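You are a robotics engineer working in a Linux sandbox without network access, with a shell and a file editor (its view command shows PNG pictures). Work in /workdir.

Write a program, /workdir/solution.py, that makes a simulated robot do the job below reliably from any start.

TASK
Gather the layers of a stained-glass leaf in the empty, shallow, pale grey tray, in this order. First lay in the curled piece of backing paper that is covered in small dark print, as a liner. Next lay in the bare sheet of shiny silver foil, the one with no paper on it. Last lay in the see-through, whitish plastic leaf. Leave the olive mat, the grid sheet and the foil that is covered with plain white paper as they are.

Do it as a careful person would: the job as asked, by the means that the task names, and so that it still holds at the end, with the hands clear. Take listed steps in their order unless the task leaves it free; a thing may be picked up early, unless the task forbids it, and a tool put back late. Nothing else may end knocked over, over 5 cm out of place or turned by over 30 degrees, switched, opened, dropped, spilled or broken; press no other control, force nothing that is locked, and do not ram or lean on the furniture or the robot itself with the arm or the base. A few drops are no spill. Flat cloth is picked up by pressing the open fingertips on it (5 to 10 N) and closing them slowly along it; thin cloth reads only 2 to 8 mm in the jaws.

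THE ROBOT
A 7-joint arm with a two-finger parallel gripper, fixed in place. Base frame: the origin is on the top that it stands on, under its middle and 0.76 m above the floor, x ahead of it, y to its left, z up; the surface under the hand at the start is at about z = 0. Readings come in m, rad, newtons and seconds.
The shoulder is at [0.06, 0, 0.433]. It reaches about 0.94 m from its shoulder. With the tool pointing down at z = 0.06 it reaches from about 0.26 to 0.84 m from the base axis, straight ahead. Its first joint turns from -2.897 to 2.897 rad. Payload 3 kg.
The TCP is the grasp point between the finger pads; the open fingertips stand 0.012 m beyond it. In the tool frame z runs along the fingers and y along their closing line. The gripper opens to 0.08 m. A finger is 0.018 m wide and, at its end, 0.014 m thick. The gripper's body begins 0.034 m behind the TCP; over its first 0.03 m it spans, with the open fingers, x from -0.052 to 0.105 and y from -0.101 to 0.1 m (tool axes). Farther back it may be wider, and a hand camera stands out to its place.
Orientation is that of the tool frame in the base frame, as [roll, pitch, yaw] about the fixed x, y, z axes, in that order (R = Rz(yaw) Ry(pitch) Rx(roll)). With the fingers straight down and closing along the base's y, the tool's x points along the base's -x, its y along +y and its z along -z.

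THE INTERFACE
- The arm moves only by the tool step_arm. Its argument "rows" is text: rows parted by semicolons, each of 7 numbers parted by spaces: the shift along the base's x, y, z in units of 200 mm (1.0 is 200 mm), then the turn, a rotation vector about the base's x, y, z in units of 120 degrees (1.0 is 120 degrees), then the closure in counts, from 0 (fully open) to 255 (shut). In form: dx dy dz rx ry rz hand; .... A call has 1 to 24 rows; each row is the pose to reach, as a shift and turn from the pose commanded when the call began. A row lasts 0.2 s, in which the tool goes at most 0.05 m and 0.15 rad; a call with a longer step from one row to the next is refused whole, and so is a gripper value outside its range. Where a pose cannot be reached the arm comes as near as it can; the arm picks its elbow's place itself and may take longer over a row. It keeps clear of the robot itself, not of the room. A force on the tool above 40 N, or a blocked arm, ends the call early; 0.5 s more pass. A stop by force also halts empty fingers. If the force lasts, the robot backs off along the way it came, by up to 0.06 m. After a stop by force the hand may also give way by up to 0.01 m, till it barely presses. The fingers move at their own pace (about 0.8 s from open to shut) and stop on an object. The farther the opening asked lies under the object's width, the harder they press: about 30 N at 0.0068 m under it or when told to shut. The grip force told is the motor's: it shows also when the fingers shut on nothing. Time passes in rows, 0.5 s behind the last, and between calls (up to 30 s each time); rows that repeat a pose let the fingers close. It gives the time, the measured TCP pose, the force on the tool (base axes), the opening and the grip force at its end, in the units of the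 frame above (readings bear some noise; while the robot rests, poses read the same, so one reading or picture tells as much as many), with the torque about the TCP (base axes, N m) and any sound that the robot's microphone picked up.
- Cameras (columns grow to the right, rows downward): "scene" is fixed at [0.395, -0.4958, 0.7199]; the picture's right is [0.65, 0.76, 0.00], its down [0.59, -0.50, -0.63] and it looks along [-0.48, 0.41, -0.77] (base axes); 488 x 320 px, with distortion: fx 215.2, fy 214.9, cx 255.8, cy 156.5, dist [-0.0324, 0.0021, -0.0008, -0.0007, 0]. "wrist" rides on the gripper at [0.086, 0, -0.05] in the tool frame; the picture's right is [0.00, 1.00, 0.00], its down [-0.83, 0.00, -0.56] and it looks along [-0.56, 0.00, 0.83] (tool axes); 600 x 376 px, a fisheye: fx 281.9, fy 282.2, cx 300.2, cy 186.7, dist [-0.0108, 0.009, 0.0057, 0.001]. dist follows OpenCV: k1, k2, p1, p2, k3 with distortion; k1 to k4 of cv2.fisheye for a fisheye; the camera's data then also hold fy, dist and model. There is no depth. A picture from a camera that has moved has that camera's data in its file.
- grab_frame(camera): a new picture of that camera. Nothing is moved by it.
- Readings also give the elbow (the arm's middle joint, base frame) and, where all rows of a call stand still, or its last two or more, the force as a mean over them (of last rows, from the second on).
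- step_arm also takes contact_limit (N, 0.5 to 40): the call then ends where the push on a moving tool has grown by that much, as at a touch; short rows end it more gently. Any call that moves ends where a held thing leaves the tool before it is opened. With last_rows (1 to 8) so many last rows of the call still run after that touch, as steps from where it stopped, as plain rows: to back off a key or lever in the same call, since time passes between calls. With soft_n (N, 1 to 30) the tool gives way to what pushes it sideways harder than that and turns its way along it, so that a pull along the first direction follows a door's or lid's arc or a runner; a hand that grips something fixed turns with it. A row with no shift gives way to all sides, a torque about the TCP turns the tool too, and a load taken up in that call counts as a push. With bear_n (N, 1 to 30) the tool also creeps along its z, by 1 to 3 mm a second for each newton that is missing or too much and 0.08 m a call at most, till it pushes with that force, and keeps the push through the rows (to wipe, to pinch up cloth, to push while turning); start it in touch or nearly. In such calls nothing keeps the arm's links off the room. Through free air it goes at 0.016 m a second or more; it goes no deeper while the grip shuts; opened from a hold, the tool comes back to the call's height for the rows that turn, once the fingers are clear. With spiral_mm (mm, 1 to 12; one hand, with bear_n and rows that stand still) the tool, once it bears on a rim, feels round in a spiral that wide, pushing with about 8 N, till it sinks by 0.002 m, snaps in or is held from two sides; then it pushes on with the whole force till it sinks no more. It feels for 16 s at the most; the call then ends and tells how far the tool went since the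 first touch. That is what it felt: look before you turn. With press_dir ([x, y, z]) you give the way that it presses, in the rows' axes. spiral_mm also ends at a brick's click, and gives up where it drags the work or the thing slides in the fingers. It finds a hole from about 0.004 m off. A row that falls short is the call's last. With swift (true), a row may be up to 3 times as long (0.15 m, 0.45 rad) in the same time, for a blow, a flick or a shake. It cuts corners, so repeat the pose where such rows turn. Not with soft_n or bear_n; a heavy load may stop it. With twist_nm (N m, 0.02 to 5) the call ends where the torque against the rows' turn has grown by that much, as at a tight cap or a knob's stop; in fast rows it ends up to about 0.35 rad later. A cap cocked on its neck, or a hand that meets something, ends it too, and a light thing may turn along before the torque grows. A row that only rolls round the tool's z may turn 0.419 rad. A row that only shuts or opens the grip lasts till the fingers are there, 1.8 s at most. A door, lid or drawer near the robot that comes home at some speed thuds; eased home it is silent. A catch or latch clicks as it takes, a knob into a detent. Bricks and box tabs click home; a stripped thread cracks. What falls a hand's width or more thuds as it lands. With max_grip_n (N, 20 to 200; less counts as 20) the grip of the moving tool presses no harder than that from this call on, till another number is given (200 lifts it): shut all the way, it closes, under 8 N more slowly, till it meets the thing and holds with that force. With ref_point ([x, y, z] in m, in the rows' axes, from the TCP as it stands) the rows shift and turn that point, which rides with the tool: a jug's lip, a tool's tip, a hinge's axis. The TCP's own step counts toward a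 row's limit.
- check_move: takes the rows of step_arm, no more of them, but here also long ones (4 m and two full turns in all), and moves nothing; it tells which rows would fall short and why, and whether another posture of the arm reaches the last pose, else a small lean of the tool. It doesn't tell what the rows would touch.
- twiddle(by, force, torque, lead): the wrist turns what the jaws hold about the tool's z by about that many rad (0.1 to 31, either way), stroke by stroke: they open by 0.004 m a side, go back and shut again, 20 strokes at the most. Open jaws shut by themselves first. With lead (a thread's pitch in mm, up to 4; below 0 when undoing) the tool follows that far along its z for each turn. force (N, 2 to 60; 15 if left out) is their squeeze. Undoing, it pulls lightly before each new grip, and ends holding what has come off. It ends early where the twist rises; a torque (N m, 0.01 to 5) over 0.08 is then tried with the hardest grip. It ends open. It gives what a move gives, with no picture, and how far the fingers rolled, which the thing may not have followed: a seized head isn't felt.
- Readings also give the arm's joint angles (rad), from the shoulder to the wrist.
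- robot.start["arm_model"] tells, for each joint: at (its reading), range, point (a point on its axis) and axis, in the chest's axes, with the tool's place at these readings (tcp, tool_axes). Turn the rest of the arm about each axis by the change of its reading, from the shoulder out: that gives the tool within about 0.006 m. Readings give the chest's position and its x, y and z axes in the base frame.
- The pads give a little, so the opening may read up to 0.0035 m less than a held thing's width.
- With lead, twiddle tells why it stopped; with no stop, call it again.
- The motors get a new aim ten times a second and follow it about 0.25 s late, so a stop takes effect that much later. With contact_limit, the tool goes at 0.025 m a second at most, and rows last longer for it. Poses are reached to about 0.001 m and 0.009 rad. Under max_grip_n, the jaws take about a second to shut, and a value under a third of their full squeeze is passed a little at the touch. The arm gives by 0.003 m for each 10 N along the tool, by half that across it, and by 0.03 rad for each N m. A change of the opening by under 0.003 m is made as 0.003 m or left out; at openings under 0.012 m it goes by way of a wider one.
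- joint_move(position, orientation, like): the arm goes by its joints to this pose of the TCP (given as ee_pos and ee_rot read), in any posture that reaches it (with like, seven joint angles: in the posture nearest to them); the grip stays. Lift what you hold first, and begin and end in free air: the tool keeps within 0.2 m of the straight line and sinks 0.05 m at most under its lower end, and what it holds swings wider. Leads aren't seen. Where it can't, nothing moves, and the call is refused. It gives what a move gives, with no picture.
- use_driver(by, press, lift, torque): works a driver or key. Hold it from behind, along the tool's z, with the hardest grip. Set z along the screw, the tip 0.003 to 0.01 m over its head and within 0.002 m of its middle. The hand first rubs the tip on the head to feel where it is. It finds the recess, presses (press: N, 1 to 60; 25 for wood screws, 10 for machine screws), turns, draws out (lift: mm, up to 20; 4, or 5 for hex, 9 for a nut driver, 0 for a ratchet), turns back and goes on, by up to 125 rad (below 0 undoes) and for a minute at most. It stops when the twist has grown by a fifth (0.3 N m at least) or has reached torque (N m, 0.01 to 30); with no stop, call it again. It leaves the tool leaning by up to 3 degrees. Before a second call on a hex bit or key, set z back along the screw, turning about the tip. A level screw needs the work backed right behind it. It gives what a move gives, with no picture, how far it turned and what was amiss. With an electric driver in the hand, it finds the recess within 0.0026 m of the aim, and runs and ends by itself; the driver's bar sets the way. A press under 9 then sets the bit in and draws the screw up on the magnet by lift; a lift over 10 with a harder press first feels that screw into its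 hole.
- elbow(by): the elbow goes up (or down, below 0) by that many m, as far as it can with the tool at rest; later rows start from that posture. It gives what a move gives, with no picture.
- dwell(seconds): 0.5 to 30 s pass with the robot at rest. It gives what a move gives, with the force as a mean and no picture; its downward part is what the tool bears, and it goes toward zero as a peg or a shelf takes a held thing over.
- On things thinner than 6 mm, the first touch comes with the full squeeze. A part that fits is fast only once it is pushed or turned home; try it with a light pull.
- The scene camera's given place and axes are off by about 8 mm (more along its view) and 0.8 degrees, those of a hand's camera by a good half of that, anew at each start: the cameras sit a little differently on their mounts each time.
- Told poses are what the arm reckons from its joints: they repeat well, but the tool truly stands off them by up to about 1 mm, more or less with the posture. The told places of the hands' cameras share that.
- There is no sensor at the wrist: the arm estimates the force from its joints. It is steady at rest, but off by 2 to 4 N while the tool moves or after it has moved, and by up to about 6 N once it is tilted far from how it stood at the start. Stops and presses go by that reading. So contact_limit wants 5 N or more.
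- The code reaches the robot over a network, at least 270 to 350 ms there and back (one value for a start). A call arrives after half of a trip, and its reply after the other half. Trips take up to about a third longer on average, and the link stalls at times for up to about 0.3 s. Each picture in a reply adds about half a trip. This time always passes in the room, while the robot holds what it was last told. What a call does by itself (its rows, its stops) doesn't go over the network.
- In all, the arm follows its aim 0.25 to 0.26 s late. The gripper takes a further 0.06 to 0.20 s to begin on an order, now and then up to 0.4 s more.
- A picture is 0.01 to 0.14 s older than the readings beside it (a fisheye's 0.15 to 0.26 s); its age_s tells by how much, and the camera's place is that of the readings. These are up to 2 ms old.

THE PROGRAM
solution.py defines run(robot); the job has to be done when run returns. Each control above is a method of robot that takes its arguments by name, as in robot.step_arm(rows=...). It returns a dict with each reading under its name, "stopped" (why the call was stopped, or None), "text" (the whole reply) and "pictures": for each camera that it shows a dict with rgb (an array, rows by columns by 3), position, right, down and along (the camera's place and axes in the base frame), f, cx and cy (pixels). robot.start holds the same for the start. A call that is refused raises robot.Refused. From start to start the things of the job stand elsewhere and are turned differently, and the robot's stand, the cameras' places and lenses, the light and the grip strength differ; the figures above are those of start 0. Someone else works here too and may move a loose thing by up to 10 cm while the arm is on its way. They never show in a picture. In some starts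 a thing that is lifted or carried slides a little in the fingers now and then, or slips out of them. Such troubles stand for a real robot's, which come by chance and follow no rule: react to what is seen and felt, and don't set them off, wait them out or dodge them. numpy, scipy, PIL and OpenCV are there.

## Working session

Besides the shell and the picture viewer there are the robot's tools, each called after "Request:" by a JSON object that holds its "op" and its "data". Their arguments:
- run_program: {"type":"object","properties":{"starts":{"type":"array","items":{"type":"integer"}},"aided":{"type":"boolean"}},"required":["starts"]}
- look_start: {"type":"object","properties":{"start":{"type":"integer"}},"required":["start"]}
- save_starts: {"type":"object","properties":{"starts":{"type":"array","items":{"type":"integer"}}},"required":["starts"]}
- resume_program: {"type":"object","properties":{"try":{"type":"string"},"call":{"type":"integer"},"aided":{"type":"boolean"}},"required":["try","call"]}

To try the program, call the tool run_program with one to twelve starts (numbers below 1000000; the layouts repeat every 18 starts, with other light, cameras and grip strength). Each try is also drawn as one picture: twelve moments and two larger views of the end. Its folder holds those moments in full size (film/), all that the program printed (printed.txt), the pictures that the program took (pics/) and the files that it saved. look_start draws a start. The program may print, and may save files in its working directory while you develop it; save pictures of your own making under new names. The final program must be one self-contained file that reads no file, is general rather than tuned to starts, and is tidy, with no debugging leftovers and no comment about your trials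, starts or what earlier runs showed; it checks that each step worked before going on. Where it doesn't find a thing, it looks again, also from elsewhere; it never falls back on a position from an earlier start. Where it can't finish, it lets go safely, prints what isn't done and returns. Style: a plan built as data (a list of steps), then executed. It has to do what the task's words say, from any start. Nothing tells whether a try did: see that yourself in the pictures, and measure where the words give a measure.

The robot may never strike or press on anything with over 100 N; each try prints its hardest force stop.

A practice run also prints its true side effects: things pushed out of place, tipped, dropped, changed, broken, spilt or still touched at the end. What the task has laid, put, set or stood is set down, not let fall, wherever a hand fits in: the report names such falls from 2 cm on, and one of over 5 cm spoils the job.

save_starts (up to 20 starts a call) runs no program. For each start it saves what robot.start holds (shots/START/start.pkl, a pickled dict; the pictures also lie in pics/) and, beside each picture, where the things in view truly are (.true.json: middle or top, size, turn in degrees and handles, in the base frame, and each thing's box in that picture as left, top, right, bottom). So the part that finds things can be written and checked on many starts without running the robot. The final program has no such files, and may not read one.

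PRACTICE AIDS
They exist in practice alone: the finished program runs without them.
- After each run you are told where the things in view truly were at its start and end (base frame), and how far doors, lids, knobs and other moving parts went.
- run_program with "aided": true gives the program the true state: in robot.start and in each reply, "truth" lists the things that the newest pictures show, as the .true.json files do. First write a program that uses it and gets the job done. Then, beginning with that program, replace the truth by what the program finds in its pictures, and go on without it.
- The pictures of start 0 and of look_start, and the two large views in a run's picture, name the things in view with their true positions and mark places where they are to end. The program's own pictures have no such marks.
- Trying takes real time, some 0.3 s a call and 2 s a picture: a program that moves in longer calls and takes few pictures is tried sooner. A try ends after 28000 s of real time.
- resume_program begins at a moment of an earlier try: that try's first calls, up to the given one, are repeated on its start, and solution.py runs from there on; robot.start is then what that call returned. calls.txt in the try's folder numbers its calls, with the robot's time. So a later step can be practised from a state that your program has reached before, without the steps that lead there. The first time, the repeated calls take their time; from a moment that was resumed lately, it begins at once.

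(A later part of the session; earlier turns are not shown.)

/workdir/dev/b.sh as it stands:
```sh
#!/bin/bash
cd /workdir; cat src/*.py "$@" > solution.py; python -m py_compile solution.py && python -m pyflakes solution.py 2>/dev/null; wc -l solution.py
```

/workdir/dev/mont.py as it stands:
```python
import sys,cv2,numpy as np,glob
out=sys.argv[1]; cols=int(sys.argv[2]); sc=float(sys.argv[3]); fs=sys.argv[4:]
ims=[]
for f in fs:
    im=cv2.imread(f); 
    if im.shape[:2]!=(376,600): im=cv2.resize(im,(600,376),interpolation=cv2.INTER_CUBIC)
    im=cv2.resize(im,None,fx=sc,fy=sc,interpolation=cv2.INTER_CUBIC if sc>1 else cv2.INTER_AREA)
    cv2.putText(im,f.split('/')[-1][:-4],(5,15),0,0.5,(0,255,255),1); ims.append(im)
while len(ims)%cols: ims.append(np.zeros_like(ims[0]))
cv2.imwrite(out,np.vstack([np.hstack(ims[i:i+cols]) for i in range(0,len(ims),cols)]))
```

Request:
{"op": "run_program", "data": {"starts": [300,301,302,303,304,305,306,307,308]}}

```text
start 300: the program ran to its end; ended at 228 s after 129 calls; force stops 0; side effects: none; picture: runs/054_start300/film.png
truly, at the start (base frame, m): printed backing paper middle [0.298, 0.165, 0.004], its own corners [[0.289, 0.118, 0.01], [0.357, 0.119, 0.001], [0.356, 0.213, 0.0], [0.287, 0.212, 0.01]], 77% lying open; marker tray middle [0.236, 0.533, 0.011], turned -91.0 degrees; flat foil piece middle [0.58, 0.1, 0.0], its own corners [[0.514, 0.045, 0.0], [0.653, 0.055, 0.0], [0.646, 0.155, 0.0], [0.507, 0.145, 0.0]], 100% lying open; uncolored acetate leaf middle [0.135, 0.402, 0.0], its own corners [[0.101, 0.393, 0.0], [0.145, 0.367, 0.0], [0.164, 0.41, 0.0], [0.127, 0.436, 0.0]], 100% lying open; pencil middle [-0.07, 0.4, 0.004], turned 80.0 degrees; glue bottle middle [-0.05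, 0.6, 0.088], turned 0.0 degrees; pen pot middle [0.05, 0.585, 0.049], turned 0.0 degrees; eraser middle [-0.12, 0.285, 0.006], turned 15.0 degrees; glue stick middle [-0.12, 0.61, 0.049], turned 0.0 degrees; bone folder middle [0.263, 0.39, 0.003], turned 8.0 degrees; white backing paper middle [0.191, 0.195, 0.003], its own corners [[0.13, 0.134, 0.001], [0.221, 0.18, 0.018], [0.257, 0.255, 0.007], [0.11, 0.222, 0.001]], 95% lying open; grid paper sheet middle [0.198, 0.2, 0.0], its own corners [[-0.018, 0.06, 0.0], [0.414, 0.06, 0.0], [0.414, 0.34, 0.0], [-0.018, 0.34, 0.0]], 100% lying open; crinkled foil piece middle [0.186, 0.184, 0.002], its own corners [[0.131, 0.123, 0.0], [0.243, 0.15, 0.004], [0.239, 0.244, 0.004], [0.115, 0.216, 0.001]], 100% lying open; cream card middle [-0.105, 0.14, 0.0], its own corners [[-0.05, 0.068, 0.0], [-0.055, 0.216, 0.0], [-0.16, 0.212, 0.0], [-0.155, 0.064, 0.0]], 100% lying open; embossing folder cover middle [-0.3, 0.422, 0.049], turned to -0.0 degrees (shut 0.0, open 99.0); press bed middle [-0.3, 0.425, 0.04], slid to 0.0 (shut 0.0, open 0.23)
truly, at the end (base frame, m): printed backing paper middle [0.238, 0.517, 0.007], its own corners [[0.287, 0.491, 0.005], [0.281, 0.58, 0.004], [0.187, 0.573, 0.004], [0.196, 0.505, 0.004]], 77% lying open; marker tray middle [0.236, 0.533, 0.011], turned -91.0 degrees; flat foil piece middle [0.239, 0.553, 0.008], its own corners [[0.176, 0.507, 0.02], [0.304, 0.503, 0.008], [0.306, 0.6, 0.013], [0.174, 0.603, 0.008]], 100% lying open; uncolored acetate leaf middle [0.248, 0.559, 0.013], its own corners [[0.216, 0.562, 0.005], [0.247, 0.524, 0.015], [0.27, 0.557, 0.005], [0.252, 0.593, 0.014]], 100% lying open; lid middle [0.39, 0.59, 0.066], turned 0.0 degrees; bone folder middle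 [0.263, 0.39, 0.003], turned 8.0 degrees; bead jar middle [0.39, 0.59, 0.034], turned 0.0 degrees; pen pot middle [0.05, 0.585, 0.049], turned 0.0 degrees; alcohol spray bottle trigger middle [0.469, 0.59, 0.18], turned to -0.0 degrees (shut 0.0, open 20.0); fine tip cap middle [0.419, 0.385, 0.007], turned 176.0 degrees; fine tip cap middle [0.397, 0.35, 0.008], turned 142.0 degrees; fine tip cap middle [0.437, 0.386, 0.007], turned 9.0 degrees; alcohol spray bottle middle [0.5, 0.59, 0.112], turned 0.0 degrees; marker middle [0.413, 0.308, 0.008], turned 176.0 degrees; glue bottle middle [-0.05, 0.6, 0.088], turned 0.0 degrees; marker middle [0.384, 0.274, 0.008], turned -156.0 degrees
truly, parts that move: embossing folder cover turns from 0 (shut) to 99 (open) degrees: -0 at the start, -0 to -0 on the way, -0 at the end; press bed slides from 0 (shut) to 230 (open) mm: 0 at the start, 0 to 0 on the way, 0 at the end; alcohol spray bottle trigger turns from 0 (shut) to 20 (open) degrees: -0 at the start, -0 to -0 on the way, -0 at the end
The paper, the foil and the leaf lie in the tray.

start 301: the program ran to its end; ended at 213 s after 115 calls; force stops 0; side effects: none; picture: runs/054_start301/film.png
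truly, at the start (base frame, m): printed backing paper middle [0.298, 0.115, 0.004], its own corners [[0.289, 0.068, 0.01], [0.357, 0.069, 0.001], [0.356, 0.163, 0.0], [0.287, 0.162, 0.01]], 77% lying open; marker tray middle [0.215, 0.506, 0.011], turned 80.0 degrees; flat foil piece middle [0.58, 0.05, 0.0], its own corners [[0.514, -0.005, 0.0], [0.653, 0.005, 0.0], [0.646, 0.105, 0.0], [0.507, 0.095, 0.0]], 100% lying open; uncolored acetate leaf middle [0.135, 0.352, 0.0], its own corners [[0.101, 0.343, 0.0], [0.145, 0.317, 0.0], [0.164, 0.36, 0.0], [0.127, 0.386, 0.0]], 100% lying open; glue bottle middle [-0.05, 0.55, 0.088], turned 0.0 degrees; glue stick middle [-0.12, 0.56, 0.049], turned 0.0 degrees; pen pot middle [0.05, 0.535, 0.049], turned 0.0 degrees; pencil middle [-0.07, 0.35, 0.004], turned 80.0 degrees; tape dispenser middle [-0.27, 0.545, 0.036], turned 0.0 degrees; embossing folder cover middle [-0.3, 0.372, 0.049], turned to -0.0 degrees (shut 0.0, open 99.0); press bed middle [-0.3, 0.375, 0.04], slid to 0.0 (shut 0.0, open 0.23); eraser middle [-0.12, 0.235, 0.006], turned 15.0 degrees; bone folder middle [0.263, 0.34, 0.003], turned 8.0 degrees; thread spool middle [0.032, 0.552, 0.672], turned 10.0 degrees; embossing press middle [-0.415, 0.375, 0.059], turned 0.0 degrees
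truly, at the end (base frame, m): printed backing paper middle [0.207, 0.492, 0.007], its own corners [[0.251, 0.457, 0.004], [0.258, 0.549, 0.004], [0.164, 0.555, 0.004], [0.164, 0.486, 0.004]], 77% lying open; marker tray middle [0.215, 0.506, 0.011], turned 80.0 degrees; flat foil piece middle [0.21, 0.53, 0.01], its own corners [[0.147, 0.492, 0.033], [0.269, 0.472, 0.016], [0.282, 0.57, 0.006], [0.151, 0.587, 0.015]], 100% lying open; uncolored acetate leaf middle [0.224, 0.531, 0.012], its own corners [[0.192, 0.536, 0.005], [0.22, 0.496, 0.016], [0.249, 0.527, 0.005], [0.232, 0.564, 0.013]], 100% lying open; lid middle [0.39, 0.54, 0.066], turned 0.0 degrees; pen pot middle [0.05, 0.535, 0.049], turned 0.0 degrees; bead jar middle [0.39, 0.54, 0.034], turned 0.0 degrees; bone folder middle [0.263, 0.34, 0.003], turned 8.0 degrees; alcohol spray bottle trigger middle [0.469, 0.54, 0.18], turned to -0.0 degrees (shut 0.0, open 20.0); glue bottle middle [-0.05, 0.55, 0.088], turned 0.0 degrees; fine tip cap middle [0.419, 0.335, 0.007], turned 176.0 degrees; alcohol spray bottle middle [0.5, 0.54, 0.112], turned 0.0 degrees; fine tip cap middle [0.397, 0.3, 0.008], turned 82.0 degrees; fine tip cap middle [0.437, 0.336, 0.007], turned 9.0 degrees; marker middle [0.413, 0.258, 0.008], turned 176.0 degrees; marker middle [0.384, 0.224, 0.008], turned 88.0 degrees
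truly, parts that move: embossing folder cover turns from 0 (shut) to 99 (open) degrees: -0 at the start, -0 to -0 on the way, -0 at the end; press bed slides from 0 (shut) to 230 (open) mm: 0 at the start, 0 to 0 on the way, 0 at the end; alcohol spray bottle trigger turns from 0 (shut) to 20 (open) degrees: -0 at the start, -0 to -0 on the way, -0 at the end
The paper, the foil and the leaf lie in the tray.

start 302: the program ran to its end; ended at 209 s after 111 calls; force stops 0; side effects: none; picture: runs/054_start302/film.png
truly, at the start (base frame, m): printed backing paper middle [0.298, 0.115, 0.004], its own corners [[0.289, 0.068, 0.01], [0.357, 0.069, 0.001], [0.356, 0.163, 0.0], [0.287, 0.162, 0.01]], 77% lying open; marker tray middle [0.237, 0.502, 0.011], turned -101.0 degrees; flat foil piece middle [0.58, 0.05, 0.0], its own corners [[0.514, -0.005, 0.0], [0.653, 0.005, 0.0], [0.646, 0.105, 0.0], [0.507, 0.095, 0.0]], 100% lying open; uncolored acetate leaf middle [0.135, 0.352, 0.0], its own corners [[0.101, 0.343, 0.0], [0.145, 0.317, 0.0], [0.164, 0.36, 0.0], [0.127, 0.386, 0.0]], 100% lying open; pencil middle [-0.07, 0.35, 0.004], turned 80.0 degrees; glue bottle middle [-0.05, 0.55, 0.088], turned 0.0 degrees; glue stick middle [-0.12, 0.56, 0.049], turned 0.0 degrees; eraser middle [-0.12, 0.235, 0.006], turned 15.0 degrees; embossing folder cover middle [-0.3, 0.372, 0.049], turned to -0.0 degrees (shut 0.0, open 99.0); pen pot middle [0.05, 0.535, 0.049], turned 0.0 degrees; press bed middle [-0.3, 0.375, 0.04], slid to 0.0 (shut 0.0, open 0.23); tape dispenser middle [-0.27, 0.545, 0.036], turned 0.0 degrees; embossing press middle [-0.415, 0.375, 0.059], turned 0.0 degrees; brown kraft card middle [-0.235, 0.085, 0.0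], its own corners [[-0.186, 0.008, 0.0], [-0.179, 0.156, 0.0], [-0.284, 0.162, 0.0], [-0.291, 0.014, 0.0]], 100% lying open; bone folder middle [0.263, 0.34, 0.003], turned 8.0 degrees; white backing paper middle [0.191, 0.145, 0.003], its own corners [[0.13, 0.084, 0.001], [0.221, 0.13, 0.018], [0.257, 0.205, 0.007], [0.11, 0.172, 0.001]], 95% lying open
truly, at the end (base frame, m): printed backing paper middle [0.235, 0.488, 0.007], its own corners [[0.278, 0.456, 0.004], [0.288, 0.542, 0.004], [0.195, 0.553, 0.004], [0.19, 0.484, 0.004]], 78% lying open; marker tray middle [0.237, 0.502, 0.011], turned -101.0 degrees; flat foil piece middle [0.244, 0.525, 0.01], its own corners [[0.176, 0.485, 0.018], [0.301, 0.466, 0.014], [0.316, 0.564, 0.012], [0.188, 0.583, 0.019]], 100% lying open; uncolored acetate leaf middle [0.25, 0.527, 0.012], its own corners [[0.218, 0.521, 0.007], [0.256, 0.494, 0.022], [0.274, 0.531, 0.005], [0.246, 0.561, 0.008]], 100% lying open; lid middle [0.39, 0.54, 0.066], turned 0.0 degrees; bead jar middle [0.39, 0.54, 0.034], turned 0.0 degrees; bone folder middle [0.263, 0.34, 0.003], turned 8.0 degrees; pen pot middle [0.05, 0.535, 0.049], turned 0.0 degrees; alcohol spray bottle trigger middle [0.469, 0.54, 0.18], turned to -0.0 degrees (shut 0.0, open 20.0); alcohol spray bottle middle [0.5, 0.54, 0.112], turned 0.0 degrees; fine tip cap middle [0.419, 0.335, 0.007], turned 176.0 degrees; fine tip cap middle [0.397, 0.3, 0.008], turned 75.0 degrees; fine tip cap middle [0.437, 0.336, 0.007], turned 9.0 degrees; glue bottle middle [-0.05, 0.55, 0.088], turned 0.0 degrees; marker middle [0.413, 0.258, 0.008], turned 176.0 degrees; marker middle [0.384, 0.224, 0.008], turned 53.0 degrees
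truly, parts that move: embossing folder cover turns from 0 (shut) to 99 (open) degrees: -0 at the start, -0 to -0 on the way, -0 at the end; press bed slides from 0 (shut) to 230 (open) mm: 0 at the start, 0 to 0 on the way, 0 at the end; alcohol spray bottle trigger turns from 0 (shut) to 20 (open) degrees: -0 at the start, -0 to -0 on the way, -0 at the end
The paper, the foil and the leaf lie in the tray.

start 303: the program ran to its end; ended at 206 s after 115 calls; force stops 0; side effects: none; picture: runs/054_start303/film.png
truly, at the start (base frame, m): printed backing paper middle [0.298, 0.165, 0.004], its own corners [[0.289, 0.118, 0.01], [0.357, 0.119, 0.001], [0.356, 0.213, 0.0], [0.287, 0.212, 0.01]], 77% lying open; marker tray middle [0.214, 0.562, 0.011], turned -85.0 degrees; flat foil piece middle [0.58, 0.1, 0.0], its own corners [[0.514, 0.045, 0.0], [0.653, 0.055, 0.0], [0.646, 0.155, 0.0], [0.507, 0.145, 0.0]], 100% lying open; uncolored acetate leaf middle [0.135, 0.402, 0.0], its own corners [[0.101, 0.393, 0.0], [0.145, 0.367, 0.0], [0.164, 0.41, 0.0], [0.127, 0.436, 0.0]], 100% lying open; pencil middle [-0.07, 0.4, 0.004], turned 80.0 degrees; glue bottle middle [-0.05, 0.6, 0.088], turned 0.0 degrees; eraser middle [-0.12, 0.285, 0.006], turned 15.0 degrees; glue stick middle [-0.12, 0.61, 0.049], turned 0.0 degrees; pen pot middle [0.05, 0.585, 0.049], turned 0.0 degrees; embossing folder cover middle [-0.3, 0.422, 0.049], turned to -0.0 degrees (shut 0.0, open 99.0); press bed middle [-0.3, 0.425, 0.04], slid to 0.0 (shut 0.0, open 0.23); cream card middle [-0.105, 0.14, 0.0], its own corners [[-0.05, 0.068, 0.0], [-0.055, 0.216, 0.0], [-0.16, 0.212, 0.0], [-0.155, 0.064, 0.0]], 100% lying open; tape dispenser middle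 [-0.27, 0.595, 0.036], turned 0.0 degrees; press crank middle [-0.415, 0.299, 0.103], turned to 0.0 degrees (shut 0.0, open 360.0); press roller middle [-0.415, 0.425, 0.071], turned to 0.0 degrees (shut 0.0, open 360.0); bone folder middle [0.263, 0.39, 0.003], turned 8.0 degrees
truly, at the end (base frame, m): printed backing paper middle [0.213, 0.545, 0.007], its own corners [[0.262, 0.52, 0.005], [0.253, 0.609, 0.004], [0.16, 0.6, 0.004], [0.17, 0.531, 0.004]], 77% lying open; marker tray middle [0.214, 0.562, 0.011], turned -85.0 degrees; flat foil piece middle [0.212, 0.583, 0.01], its own corners [[0.15, 0.531, 0.02], [0.282, 0.538, 0.014], [0.276, 0.636, 0.008], [0.145, 0.626, 0.024]], 100% lying open; uncolored acetate leaf middle [0.22, 0.583, 0.012], its own corners [[0.191, 0.569, 0.006], [0.236, 0.552, 0.019], [0.242, 0.594, 0.006], [0.207, 0.615, 0.011]], 100% lying open; lid middle [0.39, 0.59, 0.066], turned 0.0 degrees; pen pot middle [0.05, 0.585, 0.049], turned 0.0 degrees; bead jar middle [0.39, 0.59, 0.034], turned 0.0 degrees; bone folder middle [0.263, 0.39, 0.003], turned 8.0 degrees; alcohol spray bottle trigger middle [0.469, 0.59, 0.18], turned to -0.0 degrees (shut 0.0, open 20.0); glue bottle middle [-0.05, 0.6, 0.088], turned 0.0 degrees; fine tip cap middle [0.419, 0.385, 0.007], turned 176.0 degrees; alcohol spray bottle middle [0.5, 0.59, 0.112], turned 0.0 degrees; fine tip cap middle [0.397, 0.35, 0.008], turned 108.0 degrees; fine tip cap middle [0.437, 0.386, 0.007], turned 9.0 degrees; marker middle [0.413, 0.308, 0.008], turned 176.0 degrees; marker middle [0.384, 0.274, 0.008], turned -133.0 degrees
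truly, parts that move: embossing folder cover turns from 0 (shut) to 99 (open) degrees: -0 at the start, -0 to -0 on the way, -0 at the end; press bed slides from 0 (shut) to 230 (open) mm: 0 at the start, 0 to 0 on the way, 0 at the end; press crank turns from 0 (shut) to 360 (open) degrees: 0 at the start, 0 to 0 on the way, 0 at the end; press roller turns from 0 (shut) to 360 (open) degrees: 0 at the start, 0 to 0 on the way, 0 at the end; alcohol spray bottle trigger turns from 0 (shut) to 20 (open) degrees: -0 at the start, -0 to -0 on the way, -0 at the end
The paper, the foil and the leaf lie in the tray.

start 304: the program ran to its end; ended at 172 s after 111 calls; force stops 0; side effects: none; picture: runs/054_start304/film.png
truly, at the start (base frame, m): printed backing paper middle [0.248, 0.115, 0.004], its own corners [[0.239, 0.068, 0.01], [0.307, 0.069, 0.001], [0.306, 0.163, 0.0], [0.237, 0.162, 0.01]], 77% lying open; marker tray middle [0.184, 0.495, 0.011], turned 83.0 degrees; flat foil piece middle [0.53, 0.05, 0.0], its own corners [[0.464, -0.005, 0.0], [0.603, 0.005, 0.0], [0.596, 0.105, 0.0], [0.457, 0.095, 0.0]], 100% lying open; uncolored acetate leaf middle [0.085, 0.352, 0.0], its own corners [[0.051, 0.343, 0.0], [0.095, 0.317, 0.0], [0.114, 0.36, 0.0], [0.077, 0.386, 0.0]], 100% lying open; card with a powdered leaf middle [0.535, 0.225, 0.0], its own corners [[0.585, 0.149, 0.0], [0.59, 0.297, 0.0], [0.485, 0.301, 0.0], [0.48, 0.153, 0.0]], 100% lying open; marker middle [0.425, 0.211, 0.007], turned -176.0 degrees; brush tip cap middle [0.407, 0.215, 0.007], turned 9.0 degrees; brush tip cap middle [0.428, 0.166, 0.007], turned -176.0 degrees; fine tip cap middle [0.42, 0.288, 0.007], turned -176.0 degrees; marker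 middle [0.399, 0.26, 0.007], turned 9.0 degrees; sponge middle [0.525, 0.385, 0.016]; marker middle [0.363, 0.258, 0.008], turned 176.0 degrees; brush tip cap middle [0.36, 0.213, 0.008], turned 176.0 degrees; heat tool switch middle [0.708, 0.279, 0.047], turned to -12.0 degrees (shut -12.0, open 12.0); fine tip cap middle [0.387, 0.336, 0.007], turned 9.0 degrees; marker middle [0.334, 0.224, 0.008], turned 5.0 degrees
truly, at the end (base frame, m): printed backing paper middle [0.248, 0.115, 0.004], its own corners [[0.239, 0.068, 0.01], [0.307, 0.069, 0.001], [0.306, 0.163, 0.0], [0.237, 0.162, 0.01]], 77% lying open; marker tray middle [0.184, 0.495, 0.011], turned 83.0 degrees; flat foil piece middle [0.53, 0.05, 0.0], its own corners [[0.464, -0.005, 0.0], [0.603, 0.005, 0.0], [0.596, 0.105, 0.0], [0.457, 0.095, 0.0]], 100% lying open; uncolored acetate leaf middle [0.085, 0.352, 0.0], its own corners [[0.051, 0.343, 0.0], [0.095, 0.317, 0.0], [0.114, 0.36, 0.0], [0.077, 0.386, 0.0]], 100% lying open; silicone mat middle [0.183, 0.117, 0.001], its own corners [[0.134, 0.024, 0.001], [0.276, 0.068, 0.001], [0.233, 0.21, 0.001], [0.09, 0.166, 0.001]], 100% lying open; white backing paper middle [0.141, 0.145, 0.003], its own corners [[0.08, 0.084, 0.001], [0.171, 0.13, 0.018], [0.207, 0.205, 0.007], [0.06, 0.172, 0.001]], 95% lying open; grid paper sheet middle [0.148, 0.15, 0.0], its own corners [[-0.068, 0.01, 0.0], [0.364, 0.01, 0.0], [0.364, 0.29, 0.0], [-0.068, 0.29, 0.0]], 100% lying open; crinkled foil piece middle [0.136, 0.134, 0.002], its own corners [[0.081, 0.073, 0.0], [0.193, 0.1, 0.004], [0.189, 0.194, 0.004], [0.065, 0.166, 0.001]], 100% lying open; brush tip cap middle [0.327, 0.179, 0.008], turned -23.0 degrees; marker middle [0.334, 0.224, 0.008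], turned 5.0 degrees; brush tip cap middle [0.36, 0.213, 0.008], turned 176.0 degrees; bone folder middle [0.213, 0.34, 0.003], turned 8.0 degrees; marker middle [0.363, 0.258, 0.008], turned 176.0 degrees; fine tip cap middle [0.347, 0.3, 0.008], turned 28.0 degrees; brush tip cap middle [0.407, 0.215, 0.007], turned 9.0 degrees; brush tip cap middle [0.428, 0.166, 0.007], turned -176.0 degrees
truly, parts that move: heat tool switch turns from -12 (shut) to 12 (open) degrees: -12 at the start, -12 to -12 on the way, -12 at the end; alcohol spray bottle trigger turns from 0 (shut) to 20 (open) degrees: -0 at the start, -0 to -0 on the way, -0 at the end
Could not bring the paper within reach: the place is out of reach
Could not bring the paper within reach: the place is out of reach
Could not bring the paper within reach: the place is out of reach
Could not bring the paper within reach: the place is out of reach
Could not bring the paper within reach: the place is out of reach
Could not bring the paper within reach: the place is out of reach
Not done: bring the paper within reach; pick up the paper; carry the paper to the tray; lay the paper in; see the paper lie in the tray; find the bare foil; pick up the foil; carry the foil to the tray; lay the foil in; smooth the foil out; see the foil lie in the tray; find the plastic leaf; draw the leaf clear of the tray; pick up the leaf; carry the leaf to the tray; lay the leaf in; see the leaf lie in the tray

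start 305: the program ran to its end; ended at 245 s after 140 calls; force stops 3, the hardest at 40 N; side effects: none; picture: runs/054_start305/film.png
truly, at the start (base frame, m): printed backing paper middle [0.298, 0.115, 0.004], its own corners [[0.289, 0.068, 0.01], [0.357, 0.069, 0.001], [0.356, 0.163, 0.0], [0.287, 0.162, 0.01]], 77% lying open; marker tray middle [0.243, 0.524, 0.011], turned -89.0 degrees; flat foil piece middle [0.58, 0.05, 0.0], its own corners [[0.514, -0.005, 0.0], [0.653, 0.005, 0.0], [0.646, 0.105, 0.0], [0.507, 0.095, 0.0]], 100% lying open; uncolored acetate leaf middle [0.135, 0.352, 0.0], its own corners [[0.101, 0.343, 0.0], [0.145, 0.317, 0.0], [0.164, 0.36, 0.0], [0.127, 0.386, 0.0]], 100% lying open; glue bottle middle [-0.05, 0.55, 0.088], turned 0.0 degrees; glue stick middle [-0.12, 0.56, 0.049], turned 0.0 degrees; pencil middle [-0.07, 0.35, 0.004], turned 80.0 degrees; pen pot middle [0.05, 0.535, 0.049], turned 0.0 degrees; embossing folder cover middle [-0.3, 0.372, 0.049], turned to -0.0 degrees (shut 0.0, open 99.0); tape dispenser middle [-0.27, 0.545, 0.036], turned 0.0 degrees; press bed middle [-0.3, 0.375, 0.04], slid to 0.0 (shut 0.0, open 0.23); eraser middle [-0.12, 0.235, 0.006], turned 15.0 degrees; embossing press middle [-0.415, 0.375, 0.059], turned 0.0 degrees; press crank middle [-0.415, 0.249, 0.103], turned to 0.0 degrees (shut 0.0, open 360.0); cream card middle [-0.105, 0.09, 0.0], its own corners [[-0.05, 0.018, 0.0], [-0.055, 0.166, 0.0], [-0.16, 0.162, 0.0], [-0.155, 0.014, 0.0]], 100% lying open; bone folder middle [0.263, 0.34, 0.003], turned 8.0 degrees
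truly, at the end (base frame, m): printed backing paper middle [0.245, 0.508, 0.007], its own corners [[0.295, 0.483, 0.005], [0.283, 0.574, 0.004], [0.19, 0.561, 0.004], [0.203, 0.493, 0.004]], 78% lying open; marker tray middle [0.243, 0.524, 0.011], turned -89.0 degrees; flat foil piece middle [0.248, 0.546, 0.01], its own corners [[0.188, 0.493, 0.023], [0.319, 0.503, 0.004], [0.31, 0.602, 0.01], [0.177, 0.584, 0.026]], 100% lying open; uncolored acetate leaf middle [0.261, 0.555, 0.013], its own corners [[0.229, 0.559, 0.005], [0.259, 0.52, 0.014], [0.284, 0.552, 0.005], [0.267, 0.589, 0.013]], 100% lying open; lid middle [0.391, 0.54, 0.066], turned 0.0 degrees; bead jar middle [0.391, 0.54, 0.034], turned 0.0 degrees; alcohol spray bottle trigger middle [0.469, 0.54, 0.18], turned to -0.0 degrees (shut 0.0, open 20.0); pen pot middle [0.05, 0.535, 0.049], turned 0.0 degrees; bone folder middle [0.263, 0.34, 0.003], turned 8.0 degrees; alcohol spray bottle middle [0.5, 0.54, 0.112], turned 0.0 degrees; fine tip cap middle [0.419, 0.335, 0.007], turned 176.0 degrees; fine tip cap middle [0.397, 0.3, 0.008], turned -89.0 degrees; fine tip cap middle [0.437, 0.336, 0.007], turned 9.0 degrees; glue bottle middle [-0.05, 0.55, 0.088], turned 0.0 degrees; marker middle [0.413, 0.258, 0.008], turned 176.0 degrees; marker middle [0.384, 0.224, 0.008], turned -93.0 degrees
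truly, parts that move: embossing folder cover turns from 0 (shut) to 99 (open) degrees: -0 at the start, -0 to -0 on the way, -0 at the end; press bed slides from 0 (shut) to 230 (open) mm: 0 at the start, 0 to 0 on the way, 0 at the end; press crank turns from 0 (shut) to 360 (open) degrees: 0 at the start, 0 to 0 on the way, 0 at the end; alcohol spray bottle trigger turns from 0 (shut) to 20 (open) degrees: -0 at the start, -0 to -0 on the way, -0 at the end; heat tool switch turns from -12 (shut) to 12 (open) degrees: -12 at the start, -12 to -12 on the way, -12 at the end
Could not pick up the leaf: it did not come along
The paper, the foil and the leaf lie in the tray.

start 306: the program ran to its end; ended at 235 s after 129 calls; force stops 0; side effects: none; picture: runs/054_start306/film.png
truly, at the start (base frame, m): printed backing paper middle [0.298, 0.165, 0.004], its own corners [[0.289, 0.118, 0.01], [0.357, 0.119, 0.001], [0.356, 0.213, 0.0], [0.287, 0.212, 0.01]], 77% lying open; marker tray middle [0.209, 0.519, 0.011], turned 175.0 degrees; flat foil piece middle [0.58, 0.1, 0.0], its own corners [[0.514, 0.045, 0.0], [0.653, 0.055, 0.0], [0.646, 0.155, 0.0], [0.507, 0.145, 0.0]], 100% lying open; uncolored acetate leaf middle [0.135, 0.402, 0.0], its own corners [[0.101, 0.393, 0.0], [0.145, 0.367, 0.0], [0.164, 0.41, 0.0], [0.127, 0.436, 0.0]], 100% lying open; glue stick middle [-0.12, 0.61, 0.049], turned 0.0 degrees; glue bottle middle [-0.05, 0.6, 0.088], turned 0.0 degrees; embossing folder cover middle [-0.3, 0.422, 0.049], turned to -0.0 degrees (shut 0.0, open 99.0); pencil middle [-0.07, 0.4, 0.004], turned 80.0 degrees; press bed middle [-0.3, 0.425, 0.04], slid to 0.0 (shut 0.0, open 0.23); tape dispenser middle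 [-0.27, 0.595, 0.036], turned 0.0 degrees; eraser middle [-0.12, 0.285, 0.006], turned 15.0 degrees; pen pot middle [0.05, 0.585, 0.049], turned 0.0 degrees; press roller middle [-0.415, 0.425, 0.071], turned to 0.0 degrees (shut 0.0, open 360.0); embossing press middle [-0.415, 0.425, 0.059], turned 0.0 degrees; cream card middle [-0.105, 0.14, 0.0], its own corners [[-0.05, 0.068, 0.0], [-0.055, 0.216, 0.0], [-0.16, 0.212, 0.0], [-0.155, 0.064, 0.0]], 100% lying open; brown kraft card middle [-0.235, 0.135, 0.0], its own corners [[-0.186, 0.058, 0.0], [-0.179, 0.206, 0.0], [-0.284, 0.212, 0.0], [-0.291, 0.064, 0.0]], 100% lying open
truly, at the end (base frame, m): printed backing paper middle [0.214, 0.502, 0.007], its own corners [[0.256, 0.465, 0.005], [0.268, 0.555, 0.004], [0.175, 0.567, 0.004], [0.17, 0.498, 0.004]], 78% lying open; marker tray middle [0.209, 0.519, 0.011], turned 175.0 degrees; flat foil piece middle [0.215, 0.54, 0.008], its own corners [[0.145, 0.504, 0.023], [0.272, 0.48, 0.009], [0.289, 0.577, 0.005], [0.157, 0.599, 0.014]], 100% lying open; uncolored acetate leaf middle [0.23, 0.544, 0.012], its own corners [[0.205, 0.521, 0.008], [0.252, 0.519, 0.009], [0.251, 0.565, 0.013], [0.208, 0.57, 0.008]], 100% lying open; bone folder middle [0.263, 0.39, 0.003], turned 8.0 degrees; pen pot middle [0.05, 0.585, 0.049], turned 0.0 degrees; lid middle [0.39, 0.59, 0.066], turned 0.0 degrees; bead jar middle [0.39, 0.59, 0.034], turned 0.0 degrees; alcohol spray bottle trigger middle [0.469, 0.59, 0.18], turned to -0.0 degrees (shut 0.0, open 20.0); fine tip cap middle [0.419, 0.385, 0.007], turned 176.0 degrees; fine tip cap middle [0.397, 0.35, 0.008], turned 96.0 degrees; glue bottle middle [-0.05, 0.6, 0.088], turned 0.0 degrees; fine tip cap middle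 [0.437, 0.386, 0.007], turned 9.0 degrees; alcohol spray bottle middle [0.5, 0.59, 0.112], turned 0.0 degrees; marker middle [0.413, 0.308, 0.008], turned 176.0 degrees; marker middle [0.384, 0.274, 0.008], turned 151.0 degrees
truly, parts that move: embossing folder cover turns from 0 (shut) to 99 (open) degrees: -0 at the start, -0 to -0 on the way, -0 at the end; press bed slides from 0 (shut) to 230 (open) mm: 0 at the start, 0 to 0 on the way, 0 at the end; press roller turns from 0 (shut) to 360 (open) degrees: 0 at the start, 0 to 0 on the way, 0 at the end; alcohol spray bottle trigger turns from 0 (shut) to 20 (open) degrees: -0 at the start, -0 to -0 on the way, -0 at the end
The paper, the foil and the leaf lie in the tray.

start 307: the program ran to its end; ended at 212 s after 111 calls; force stops 0; side effects: none; picture: runs/054_start307/film.png
truly, at the start (base frame, m): printed backing paper middle [0.298, 0.115, 0.004], its own corners [[0.289, 0.068, 0.01], [0.357, 0.069, 0.001], [0.356, 0.163, 0.0], [0.287, 0.162, 0.01]], 77% lying open; marker tray middle [0.2, 0.505, 0.011], turned 94.0 degrees; flat foil piece middle [0.58, 0.05, 0.0], its own corners [[0.514, -0.005, 0.0], [0.653, 0.005, 0.0], [0.646, 0.105, 0.0], [0.507, 0.095, 0.0]], 100% lying open; uncolored acetate leaf middle [0.135, 0.352, 0.0], its own corners [[0.101, 0.343, 0.0], [0.145, 0.317, 0.0], [0.164, 0.36, 0.0], [0.127, 0.386, 0.0]], 100% lying open; fine tip cap middle [0.47, 0.288, 0.007], turned -176.0 degrees; marker middle [0.449, 0.26, 0.007], turned 9.0 degrees; marker middle [0.475, 0.211, 0.007], turned -176.0 degrees; brush tip cap middle [0.457, 0.215, 0.007], turned 9.0 degrees; marker middle [0.413, 0.258, 0.008], turned 176.0 degrees; fine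 tip cap middle [0.437, 0.336, 0.007], turned 9.0 degrees; fine tip cap middle [0.419, 0.335, 0.007], turned 176.0 degrees; fine tip cap middle [0.397, 0.3, 0.008], turned 28.0 degrees; brush tip cap middle [0.41, 0.213, 0.008], turned 176.0 degrees; marker middle [0.384, 0.224, 0.008], turned 5.0 degrees; brush tip cap middle [0.478, 0.166, 0.007], turned -176.0 degrees; alcohol spray bottle trigger middle [0.469, 0.54, 0.18], turned to -0.0 degrees (shut 0.0, open 20.0)
truly, at the end (base frame, m): printed backing paper middle [0.197, 0.488, 0.007], its own corners [[0.245, 0.459, 0.005], [0.238, 0.552, 0.004], [0.145, 0.544, 0.004], [0.155, 0.475, 0.004]], 78% lying open; marker tray middle [0.2, 0.505, 0.011], turned 94.0 degrees; flat foil piece middle [0.2, 0.526, 0.007], its own corners [[0.139, 0.475, 0.01], [0.269, 0.48, 0.006], [0.265, 0.579, 0.004], [0.132, 0.57, 0.012]], 100% lying open; uncolored acetate leaf middle [0.205, 0.531, 0.013], its own corners [[0.173, 0.532, 0.005], [0.206, 0.496, 0.016], [0.228, 0.53, 0.005], [0.208, 0.565, 0.013]], 100% lying open; pen pot middle [0.05, 0.535, 0.049], turned 0.0 degrees; lid middle [0.39, 0.54, 0.066], turned 0.0 degrees; bone folder middle [0.263, 0.34, 0.003], turned 8.0 degrees; bead jar middle [0.39, 0.54, 0.034], turned 0.0 degrees; alcohol spray bottle trigger middle [0.469, 0.54, 0.18], turned to -0.0 degrees (shut 0.0, open 20.0); glue bottle middle [-0.05, 0.55, 0.088], turned 0.0 degrees; fine tip cap middle [0.419, 0.335, 0.007], turned 176.0 degrees; fine tip cap middle [0.397, 0.3, 0.008], turned 84.0 degrees; alcohol spray bottle middle [0.5, 0.54, 0.112], turned 0.0 degrees; fine tip cap middle [0.437, 0.336, 0.007], turned 9.0 degrees; glue stick middle [-0.12, 0.56, 0.049], turned 0.0 degrees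; pencil middle [-0.07, 0.35, 0.004], turned 80.0 degrees
truly, parts that move: alcohol spray bottle trigger turns from 0 (shut) to 20 (open) degrees: -0 at the start, -0 to -0 on the way, -0 at the end
The paper, the foil and the leaf lie in the tray.

start 308: the program ran to its end; ended at 470 s after 264 calls; force stops 0; side effects: none; picture: runs/054_start308/film.png
truly, at the start (base frame, m): printed backing paper middle [0.298, 0.165, 0.004], its own corners [[0.289, 0.118, 0.01], [0.357, 0.119, 0.001], [0.356, 0.213, 0.0], [0.287, 0.212, 0.01]], 77% lying open; marker tray middle [0.224, 0.564, 0.011], turned -170.0 degrees; flat foil piece middle [0.58, 0.1, 0.0], its own corners [[0.514, 0.045, 0.0], [0.653, 0.055, 0.0], [0.646, 0.155, 0.0], [0.507, 0.145, 0.0]], 100% lying open; uncolored acetate leaf middle [0.135, 0.402, 0.0], its own corners [[0.101, 0.393, 0.0], [0.145, 0.367, 0.0], [0.164, 0.41, 0.0], [0.127, 0.436, 0.0]], 100% lying open; glue bottle middle [-0.05, 0.6, 0.088], turned 0.0 degrees; pen pot middle [0.05, 0.585, 0.049], turned 0.0 degrees; glue stick middle [-0.12, 0.61, 0.049], turned 0.0 degrees; pencil middle [-0.07, 0.4, 0.004], turned 80.0 degrees; eraser middle [-0.12, 0.285, 0.006], turned 15.0 degrees; embossing folder cover middle [-0.3, 0.422, 0.049], turned to -0.0 degrees (shut 0.0, open 99.0); press bed middle [-0.3, 0.425, 0.04], slid to 0.0 (shut 0.0, open 0.23); tape dispenser middle [-0.27, 0.595, 0.036], turned 0.0 degrees; bone folder middle [0.263, 0.39, 0.003], turned 8.0 degrees; cream card middle [-0.105, 0.14, 0.0], its own corners [[-0.05, 0.068, 0.0], [-0.055, 0.216, 0.0], [-0.16, 0.212, 0.0], [-0.155, 0.064, 0.0]], 100% lying open; white backing paper middle [0.191, 0.195, 0.003],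 its own corners [[0.13, 0.134, 0.001], [0.221, 0.18, 0.018], [0.257, 0.255, 0.007], [0.11, 0.222, 0.001]], 95% lying open; grid paper sheet middle [0.198, 0.2, 0.0], its own corners [[-0.018, 0.06, 0.0], [0.414, 0.06, 0.0], [0.414, 0.34, 0.0], [-0.018, 0.34, 0.0]], 100% lying open
truly, at the end (base frame, m): printed backing paper middle [0.237, 0.55, 0.007], its own corners [[0.288, 0.529, 0.005], [0.271, 0.618, 0.004], [0.179, 0.6, 0.004], [0.196, 0.533, 0.004]], 78% lying open; marker tray middle [0.224, 0.564, 0.011], turned -170.0 degrees; flat foil piece middle [0.232, 0.588, 0.008], its own corners [[0.176, 0.532, 0.02], [0.304, 0.548, 0.014], [0.291, 0.647, 0.009], [0.158, 0.626, 0.009]], 100% lying open; uncolored acetate leaf middle [0.231, 0.596, 0.013], its own corners [[0.199, 0.593, 0.005], [0.236, 0.562, 0.019], [0.252, 0.597, 0.005], [0.231, 0.63, 0.013]], 100% lying open; lid middle [0.39, 0.59, 0.066], turned 0.0 degrees; pen pot middle [0.05, 0.585, 0.049], turned 0.0 degrees; bead jar middle [0.39, 0.59, 0.034], turned 0.0 degrees; bone folder middle [0.263, 0.39, 0.003], turned 8.0 degrees; alcohol spray bottle trigger middle [0.469, 0.59, 0.18], turned to -0.0 degrees (shut 0.0, open 20.0); alcohol spray bottle middle [0.5, 0.59, 0.112], turned 0.0 degrees; glue bottle middle [-0.05, 0.6, 0.088], turned 0.0 degrees; fine tip cap middle [0.419, 0.385, 0.007], turned 176.0 degrees; fine tip cap middle [0.397, 0.35, 0.008], turned -140.0 degrees; fine tip cap middle [0.437, 0.386, 0.007], turned 9.0 degrees; marker middle [0.413, 0.308, 0.008], turned 176.0 degrees; marker middle [0.384, 0.274, 0.008], turned -125.0 degrees
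truly, parts that move: embossing folder cover turns from 0 (shut) to 99 (open) degrees: -0 at the start, -0 to -0 on the way, -0 at the end; press bed slides from 0 (shut) to 230 (open) mm: 0 at the start, 0 to 0 on the way, 0 at the end; alcohol spray bottle trigger turns from 0 (shut) to 20 (open) degrees: -0 at the start, -0 to -0 on the way, -0 at the end
Could not see the paper lie in the tray: it does not show there
Could not find the printed paper: it is nowhere to be seen
Could not bring the paper within reach: the place is out of reach
The paper, the foil and the leaf lie in the tray.
```

```bash
cd /workdir; ls runs/054_start304/pics | head -50; cat runs/054_start304/calls.txt | head -45; grep -l "Could" runs/*/printed.txt | tail -20; ls -d runs/*_start* | awk -F'start' '{if ($2%18==16) print $0}'
```

```text
000_scene.json
000_scene.png
000_wrist.json
000_wrist.png
005_wrist.json
005_wrist.png
008_wrist.json
008_wrist.png
012_wrist.json
012_wrist.png
016_wrist.json
016_wrist.png
020_wrist.json
020_wrist.png
023_wrist.json
023_wrist.png
041_wrist.json
041_wrist.png
044_wrist.json
044_wrist.png
062_wrist.json
062_wrist.png
065_wrist.json
065_wrist.png
083_wrist.json
083_wrist.png
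086_wrist.json
086_wrist.png
103_wrist.json
103_wrist.png
106_wrist.json
106_wrist.png
123_wrist.json
123_wrist.png
126_wrist.json
126_wrist.png
1 0.9 s step_arm
2 4.6 s step_arm
3 5.6 s step_arm
4 6.0 s grab_frame
5 8.9 s step_arm
6 10.0 s step_arm
7 10.3 s grab_frame
8 13.3 s step_arm
9 14.3 s step_arm
10 14.6 s grab_frame
11 17.9 s step_arm
12 18.9 s step_arm
13 19.3 s grab_frame
14 34.7 s step_arm
15 35.7 s step_arm
16 36.1 s grab_frame
17 37.9 s step_arm
18 38.9 s step_arm
19 39.2 s grab_frame
20 40.1 s check_move
21 43.1 s step_arm
22 44.5 s step_arm
23 46.3 s step_arm
24 47.3 s step_arm
25 48.4 s step_arm
26 50.2 s step_arm
27 50.5 s check_move
28 50.9 s check_move
29 51.9 s step_arm
30 56.7 s joint_move
31 58.8 s step_arm
32 59.8 s step_arm
33 60.1 s grab_frame
34 61.9 s step_arm
35 62.9 s step_arm
36 63.2 s grab_frame
37 64.2 s check_move
38 67.2 s step_arm
39 68.6 s step_arm
40 70.7 s step_arm
41 71.8 s step_arm
42 72.8 s step_arm
43 74.6 s step_arm
44 74.9 s check_move
45 75.2 s check_move
runs/024_start122/printed.txt
runs/024_start125/printed.txt
runs/024_start137/printed.txt
runs/028_start233/printed.txt
runs/033_start212/printed.txt
runs/033_start215/printed.txt
runs/033_start228/printed.txt
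runs/033_start237/printed.txt
runs/046_start215/printed.txt
runs/046_start235/printed.txt
runs/046_start237/printed.txt
runs/046_start465/printed.txt
runs/048_start235/printed.txt
runs/050_start215/printed.txt
runs/050_start235/printed.txt
runs/050_start237/printed.txt
runs/050_start478/printed.txt
runs/054_start304/printed.txt
runs/054_start305/printed.txt
runs/054_start308/printed.txt
runs/002_start16
runs/015_start16
runs/015_start34
runs/015_start52
runs/016_start34
runs/019_start124
runs/033_start214
runs/054_start304
```

View /workdir/runs/054_start304/film.png

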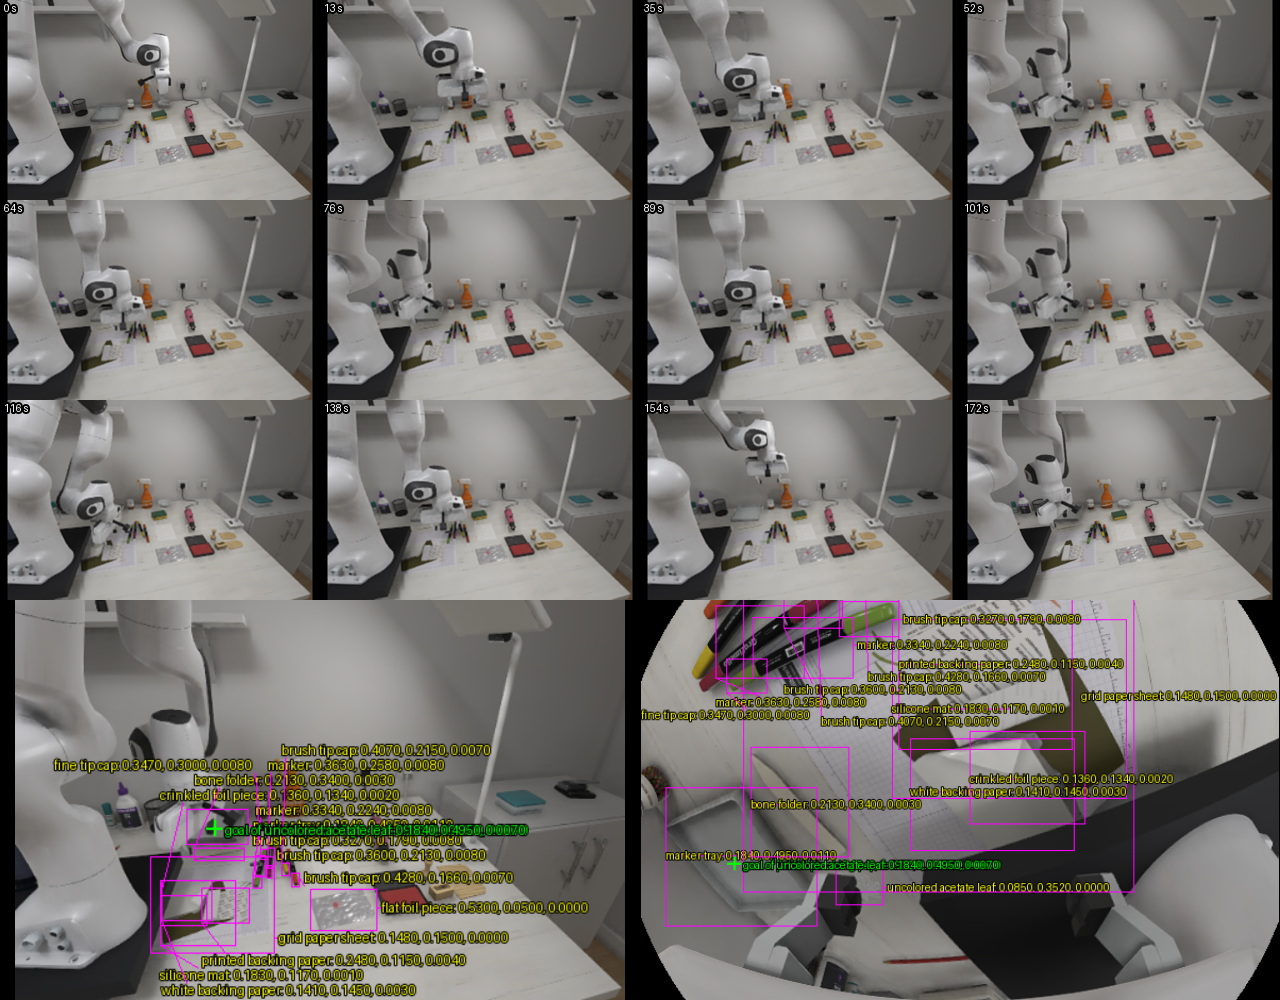

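```bash
cd /workdir; grep -n "bring the paper" -A22 runs/033_start214/log.txt | cut -c1-200 | head -40; grep "bring" runs/033_start214/q.txt | cut -c1-150; dev/b.sh dev/spy.py; python3 dev/mont.py /tmp/m.png 4 0.55 $(ls runs/054_start308/pics/*wrist.png | sed -n 5,24p)
```

```text
22:== bring the paper within reach
23-  check would fall short: row 1, 2 (row 1: the arm would meet the robot's body; short by 0.015 m and 0.0 rad; no clear posture reaches the last pose from here; it does with the tool turned by [-0.0
24-  #24 t51 p[245.7,152.2,69.4] y159 r+0.3 F[0.3,-0.4,-1.1] w80.0 g0.0   print c[248,115,4] top11 o0.77 [[239,68,10],[307,69,1],[306,163,0],[237,162,10]]
25-  #25 t52 p[206.0,150.6,35.1] y159 r+0.2 F[-0.4,0.1,-0.2] w80.0 g0.1   print c[248,115,4] top11 o0.77 [[239,68,10],[307,69,1],[306,163,0],[237,162,10]]
26-  #26 t54 p[205.9,150.7,18.1] y159 r+0.3 F[0.5,-0.5,-0.3] w80.0 g0.1 contact_limit   print c[248,115,4] top11 o0.77 [[239,68,10],[307,69,1],[306,163,0],[237,162,10]]
27-  #27 pic x07_low_bring_paper p[206, 151, 18] w80.0
28-  #28 t57 p[241.7,147.7,17.7] y159 r+0.3 F[-1.0,0.3,0.2] w80.0 g0.2   print c[276,119,4] top11 o0.77 [[275,71,10],[342,83,1],[325,175,1],[258,163,10]]
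29-  #29 t58 p[241.8,147.6,40.0] y159 r+0.3 F[0.1,-0.5,-0.1] w80.0 g0.0   print c[276,119,4] top11 o0.77 [[274,71,10],[342,83,1],[325,175,1],[258,163,10]]
30-  #30 t61 p[242.8,148.7,156.9] y159 r-0.0 F[-0.5,0.1,1.8] w80.0 g0.0 SHORT  
31-  joint_move None [0.3602, 0.3001, 0.3] [0.757, -0.152, 0.028, 2.628, 0.01, 0.661, -0.796]
32-  #35 pic x08_bring_paper p[300, 121, 180] w80.0
33-    find_paper [298, 122] a11 r1.77 | print c[276,119,4] top11 o0.77 [[274,71,10],[342,83,1],[325,175,1],[258,163,10]]
34-  #38 pic x09_bring_paper p[304, 115, 130] w80.0
35-    find_paper [298, 123] a11 r1.80 | print c[276,119,4] top11 o0.77 [[274,71,10],[342,83,1],[325,175,1],[258,163,10]]
36-  check every row is in reach
37-== pick up the paper
38-  #40 t78 p[258.3,84.5,59.5] y101 r-0.1 F[-0.4,0.4,-0.9] w55.1 g0.1   print c[276,119,4] top11 o0.77 [[274,71,10],[342,83,1],[325,175,1],[258,163,10]]
39-  #41 t81 p[257.9,85.0,18.7] y101 r+0.1 F[-1.0,0.5,1.2] w55.1 g0.1 contact_limit   print c[276,119,4] top11 o0.77 [[274,71,10],[342,83,1],[325,175,1],[258,163,10]]
40-  #42 pic x10_low_pick_paper p[258, 85, 19] w55.1
41-  #43 t86 p[257.8,85.1,18.5] y101 r+0.1 F[-1.1,0.6,1.2] w5.8 g0.3   print c[290,123,6] top24 o0.79 [[263,69,8],[360,90,1],[340,182,0],[275,158,3]]
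42-  #44 t88 p[257.6,85.4,32.1] y101 r+0.1 F[-0.8,0.9,-0.8] w5.8 g0.4   print c[290,123,14] top37 o0.77 [[263,69,22],[359,89,6],[339,181,0],[275,158,14]]
43-  #47 pic x11_pick_paper p[278, 85, 104] w5.8
44-    find_paper [468, 257] a8 r0.00 | print c[308,122,83] top111 o0.75 [[283,69,96],[377,89,71],[355,179,57],[294,158,82]]
24 bring_paper [246, 152, 69] 159 [-0.88, -0.93, 2.26, 2.84, 2.03, 0.77, -3.32] [-0.07, 0.26, 0.58]
25 bring_paper [206, 151, 35] 159 [-0.86, -0.98, 2.44, 2.82, 2.23, 0.75, -3.32] [-0.1, 0.26, 0.56]
26 bring_paper [206, 151, 18] 159 [-0.85, -1.05, 2.47, 2.78, 2.28, 0.79, -3.31] [-0.1, 0.26, 0.53]
28 bring_paper [242, 148, 18] 159 [-0.92, -1.13, 2.41, 2.75, 2.21, 0.86, -3.34] [-0.09, 0.28, 0.51]
29 bring_paper [242, 148, 40] 159 [-0.89, -1.06, 2.35, 2.8, 2.15, 0.84, -3.33] [-0.09, 0.27, 0.54]
30 bring_paper [243, 149, 157] 159 [-0.53, -0.56, 1.76, 3.03, 1.59, 0.55, -3.1] [-0.05, 0.16, 0.69]
31 bring_paper [360, 300, 300] 90 [-0.61, -0.83, 1.41, 2.54, 0.99, 1.06, -1.49] [-0.08, 0.2, 0.66]
33 bring_paper [300, 120, 180] 90 [-0.69, -0.67, 1.62, 2.98, 1.42, 0.68, -2.01] [-0.04, 0.19, 0.68]
34 bring_paper [300, 121, 180] 90 [-0.69, -0.67, 1.62, 2.98, 1.42, 0.68, -2.01] [-0.04, 0.19, 0.68]
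36 bring_paper [304, 115, 130] 90 [-1.04, -0.72, 2.0, 2.89, 1.69, 0.64, -2.22] [0.01, 0.24, 0.65]
37 bring_paper [304, 115, 130] 90 [-1.03, -0.72, 1.99, 2.89, 1.69, 0.64, -2.22] [0.01, 0.24, 0.65]
1053 solution.py
```

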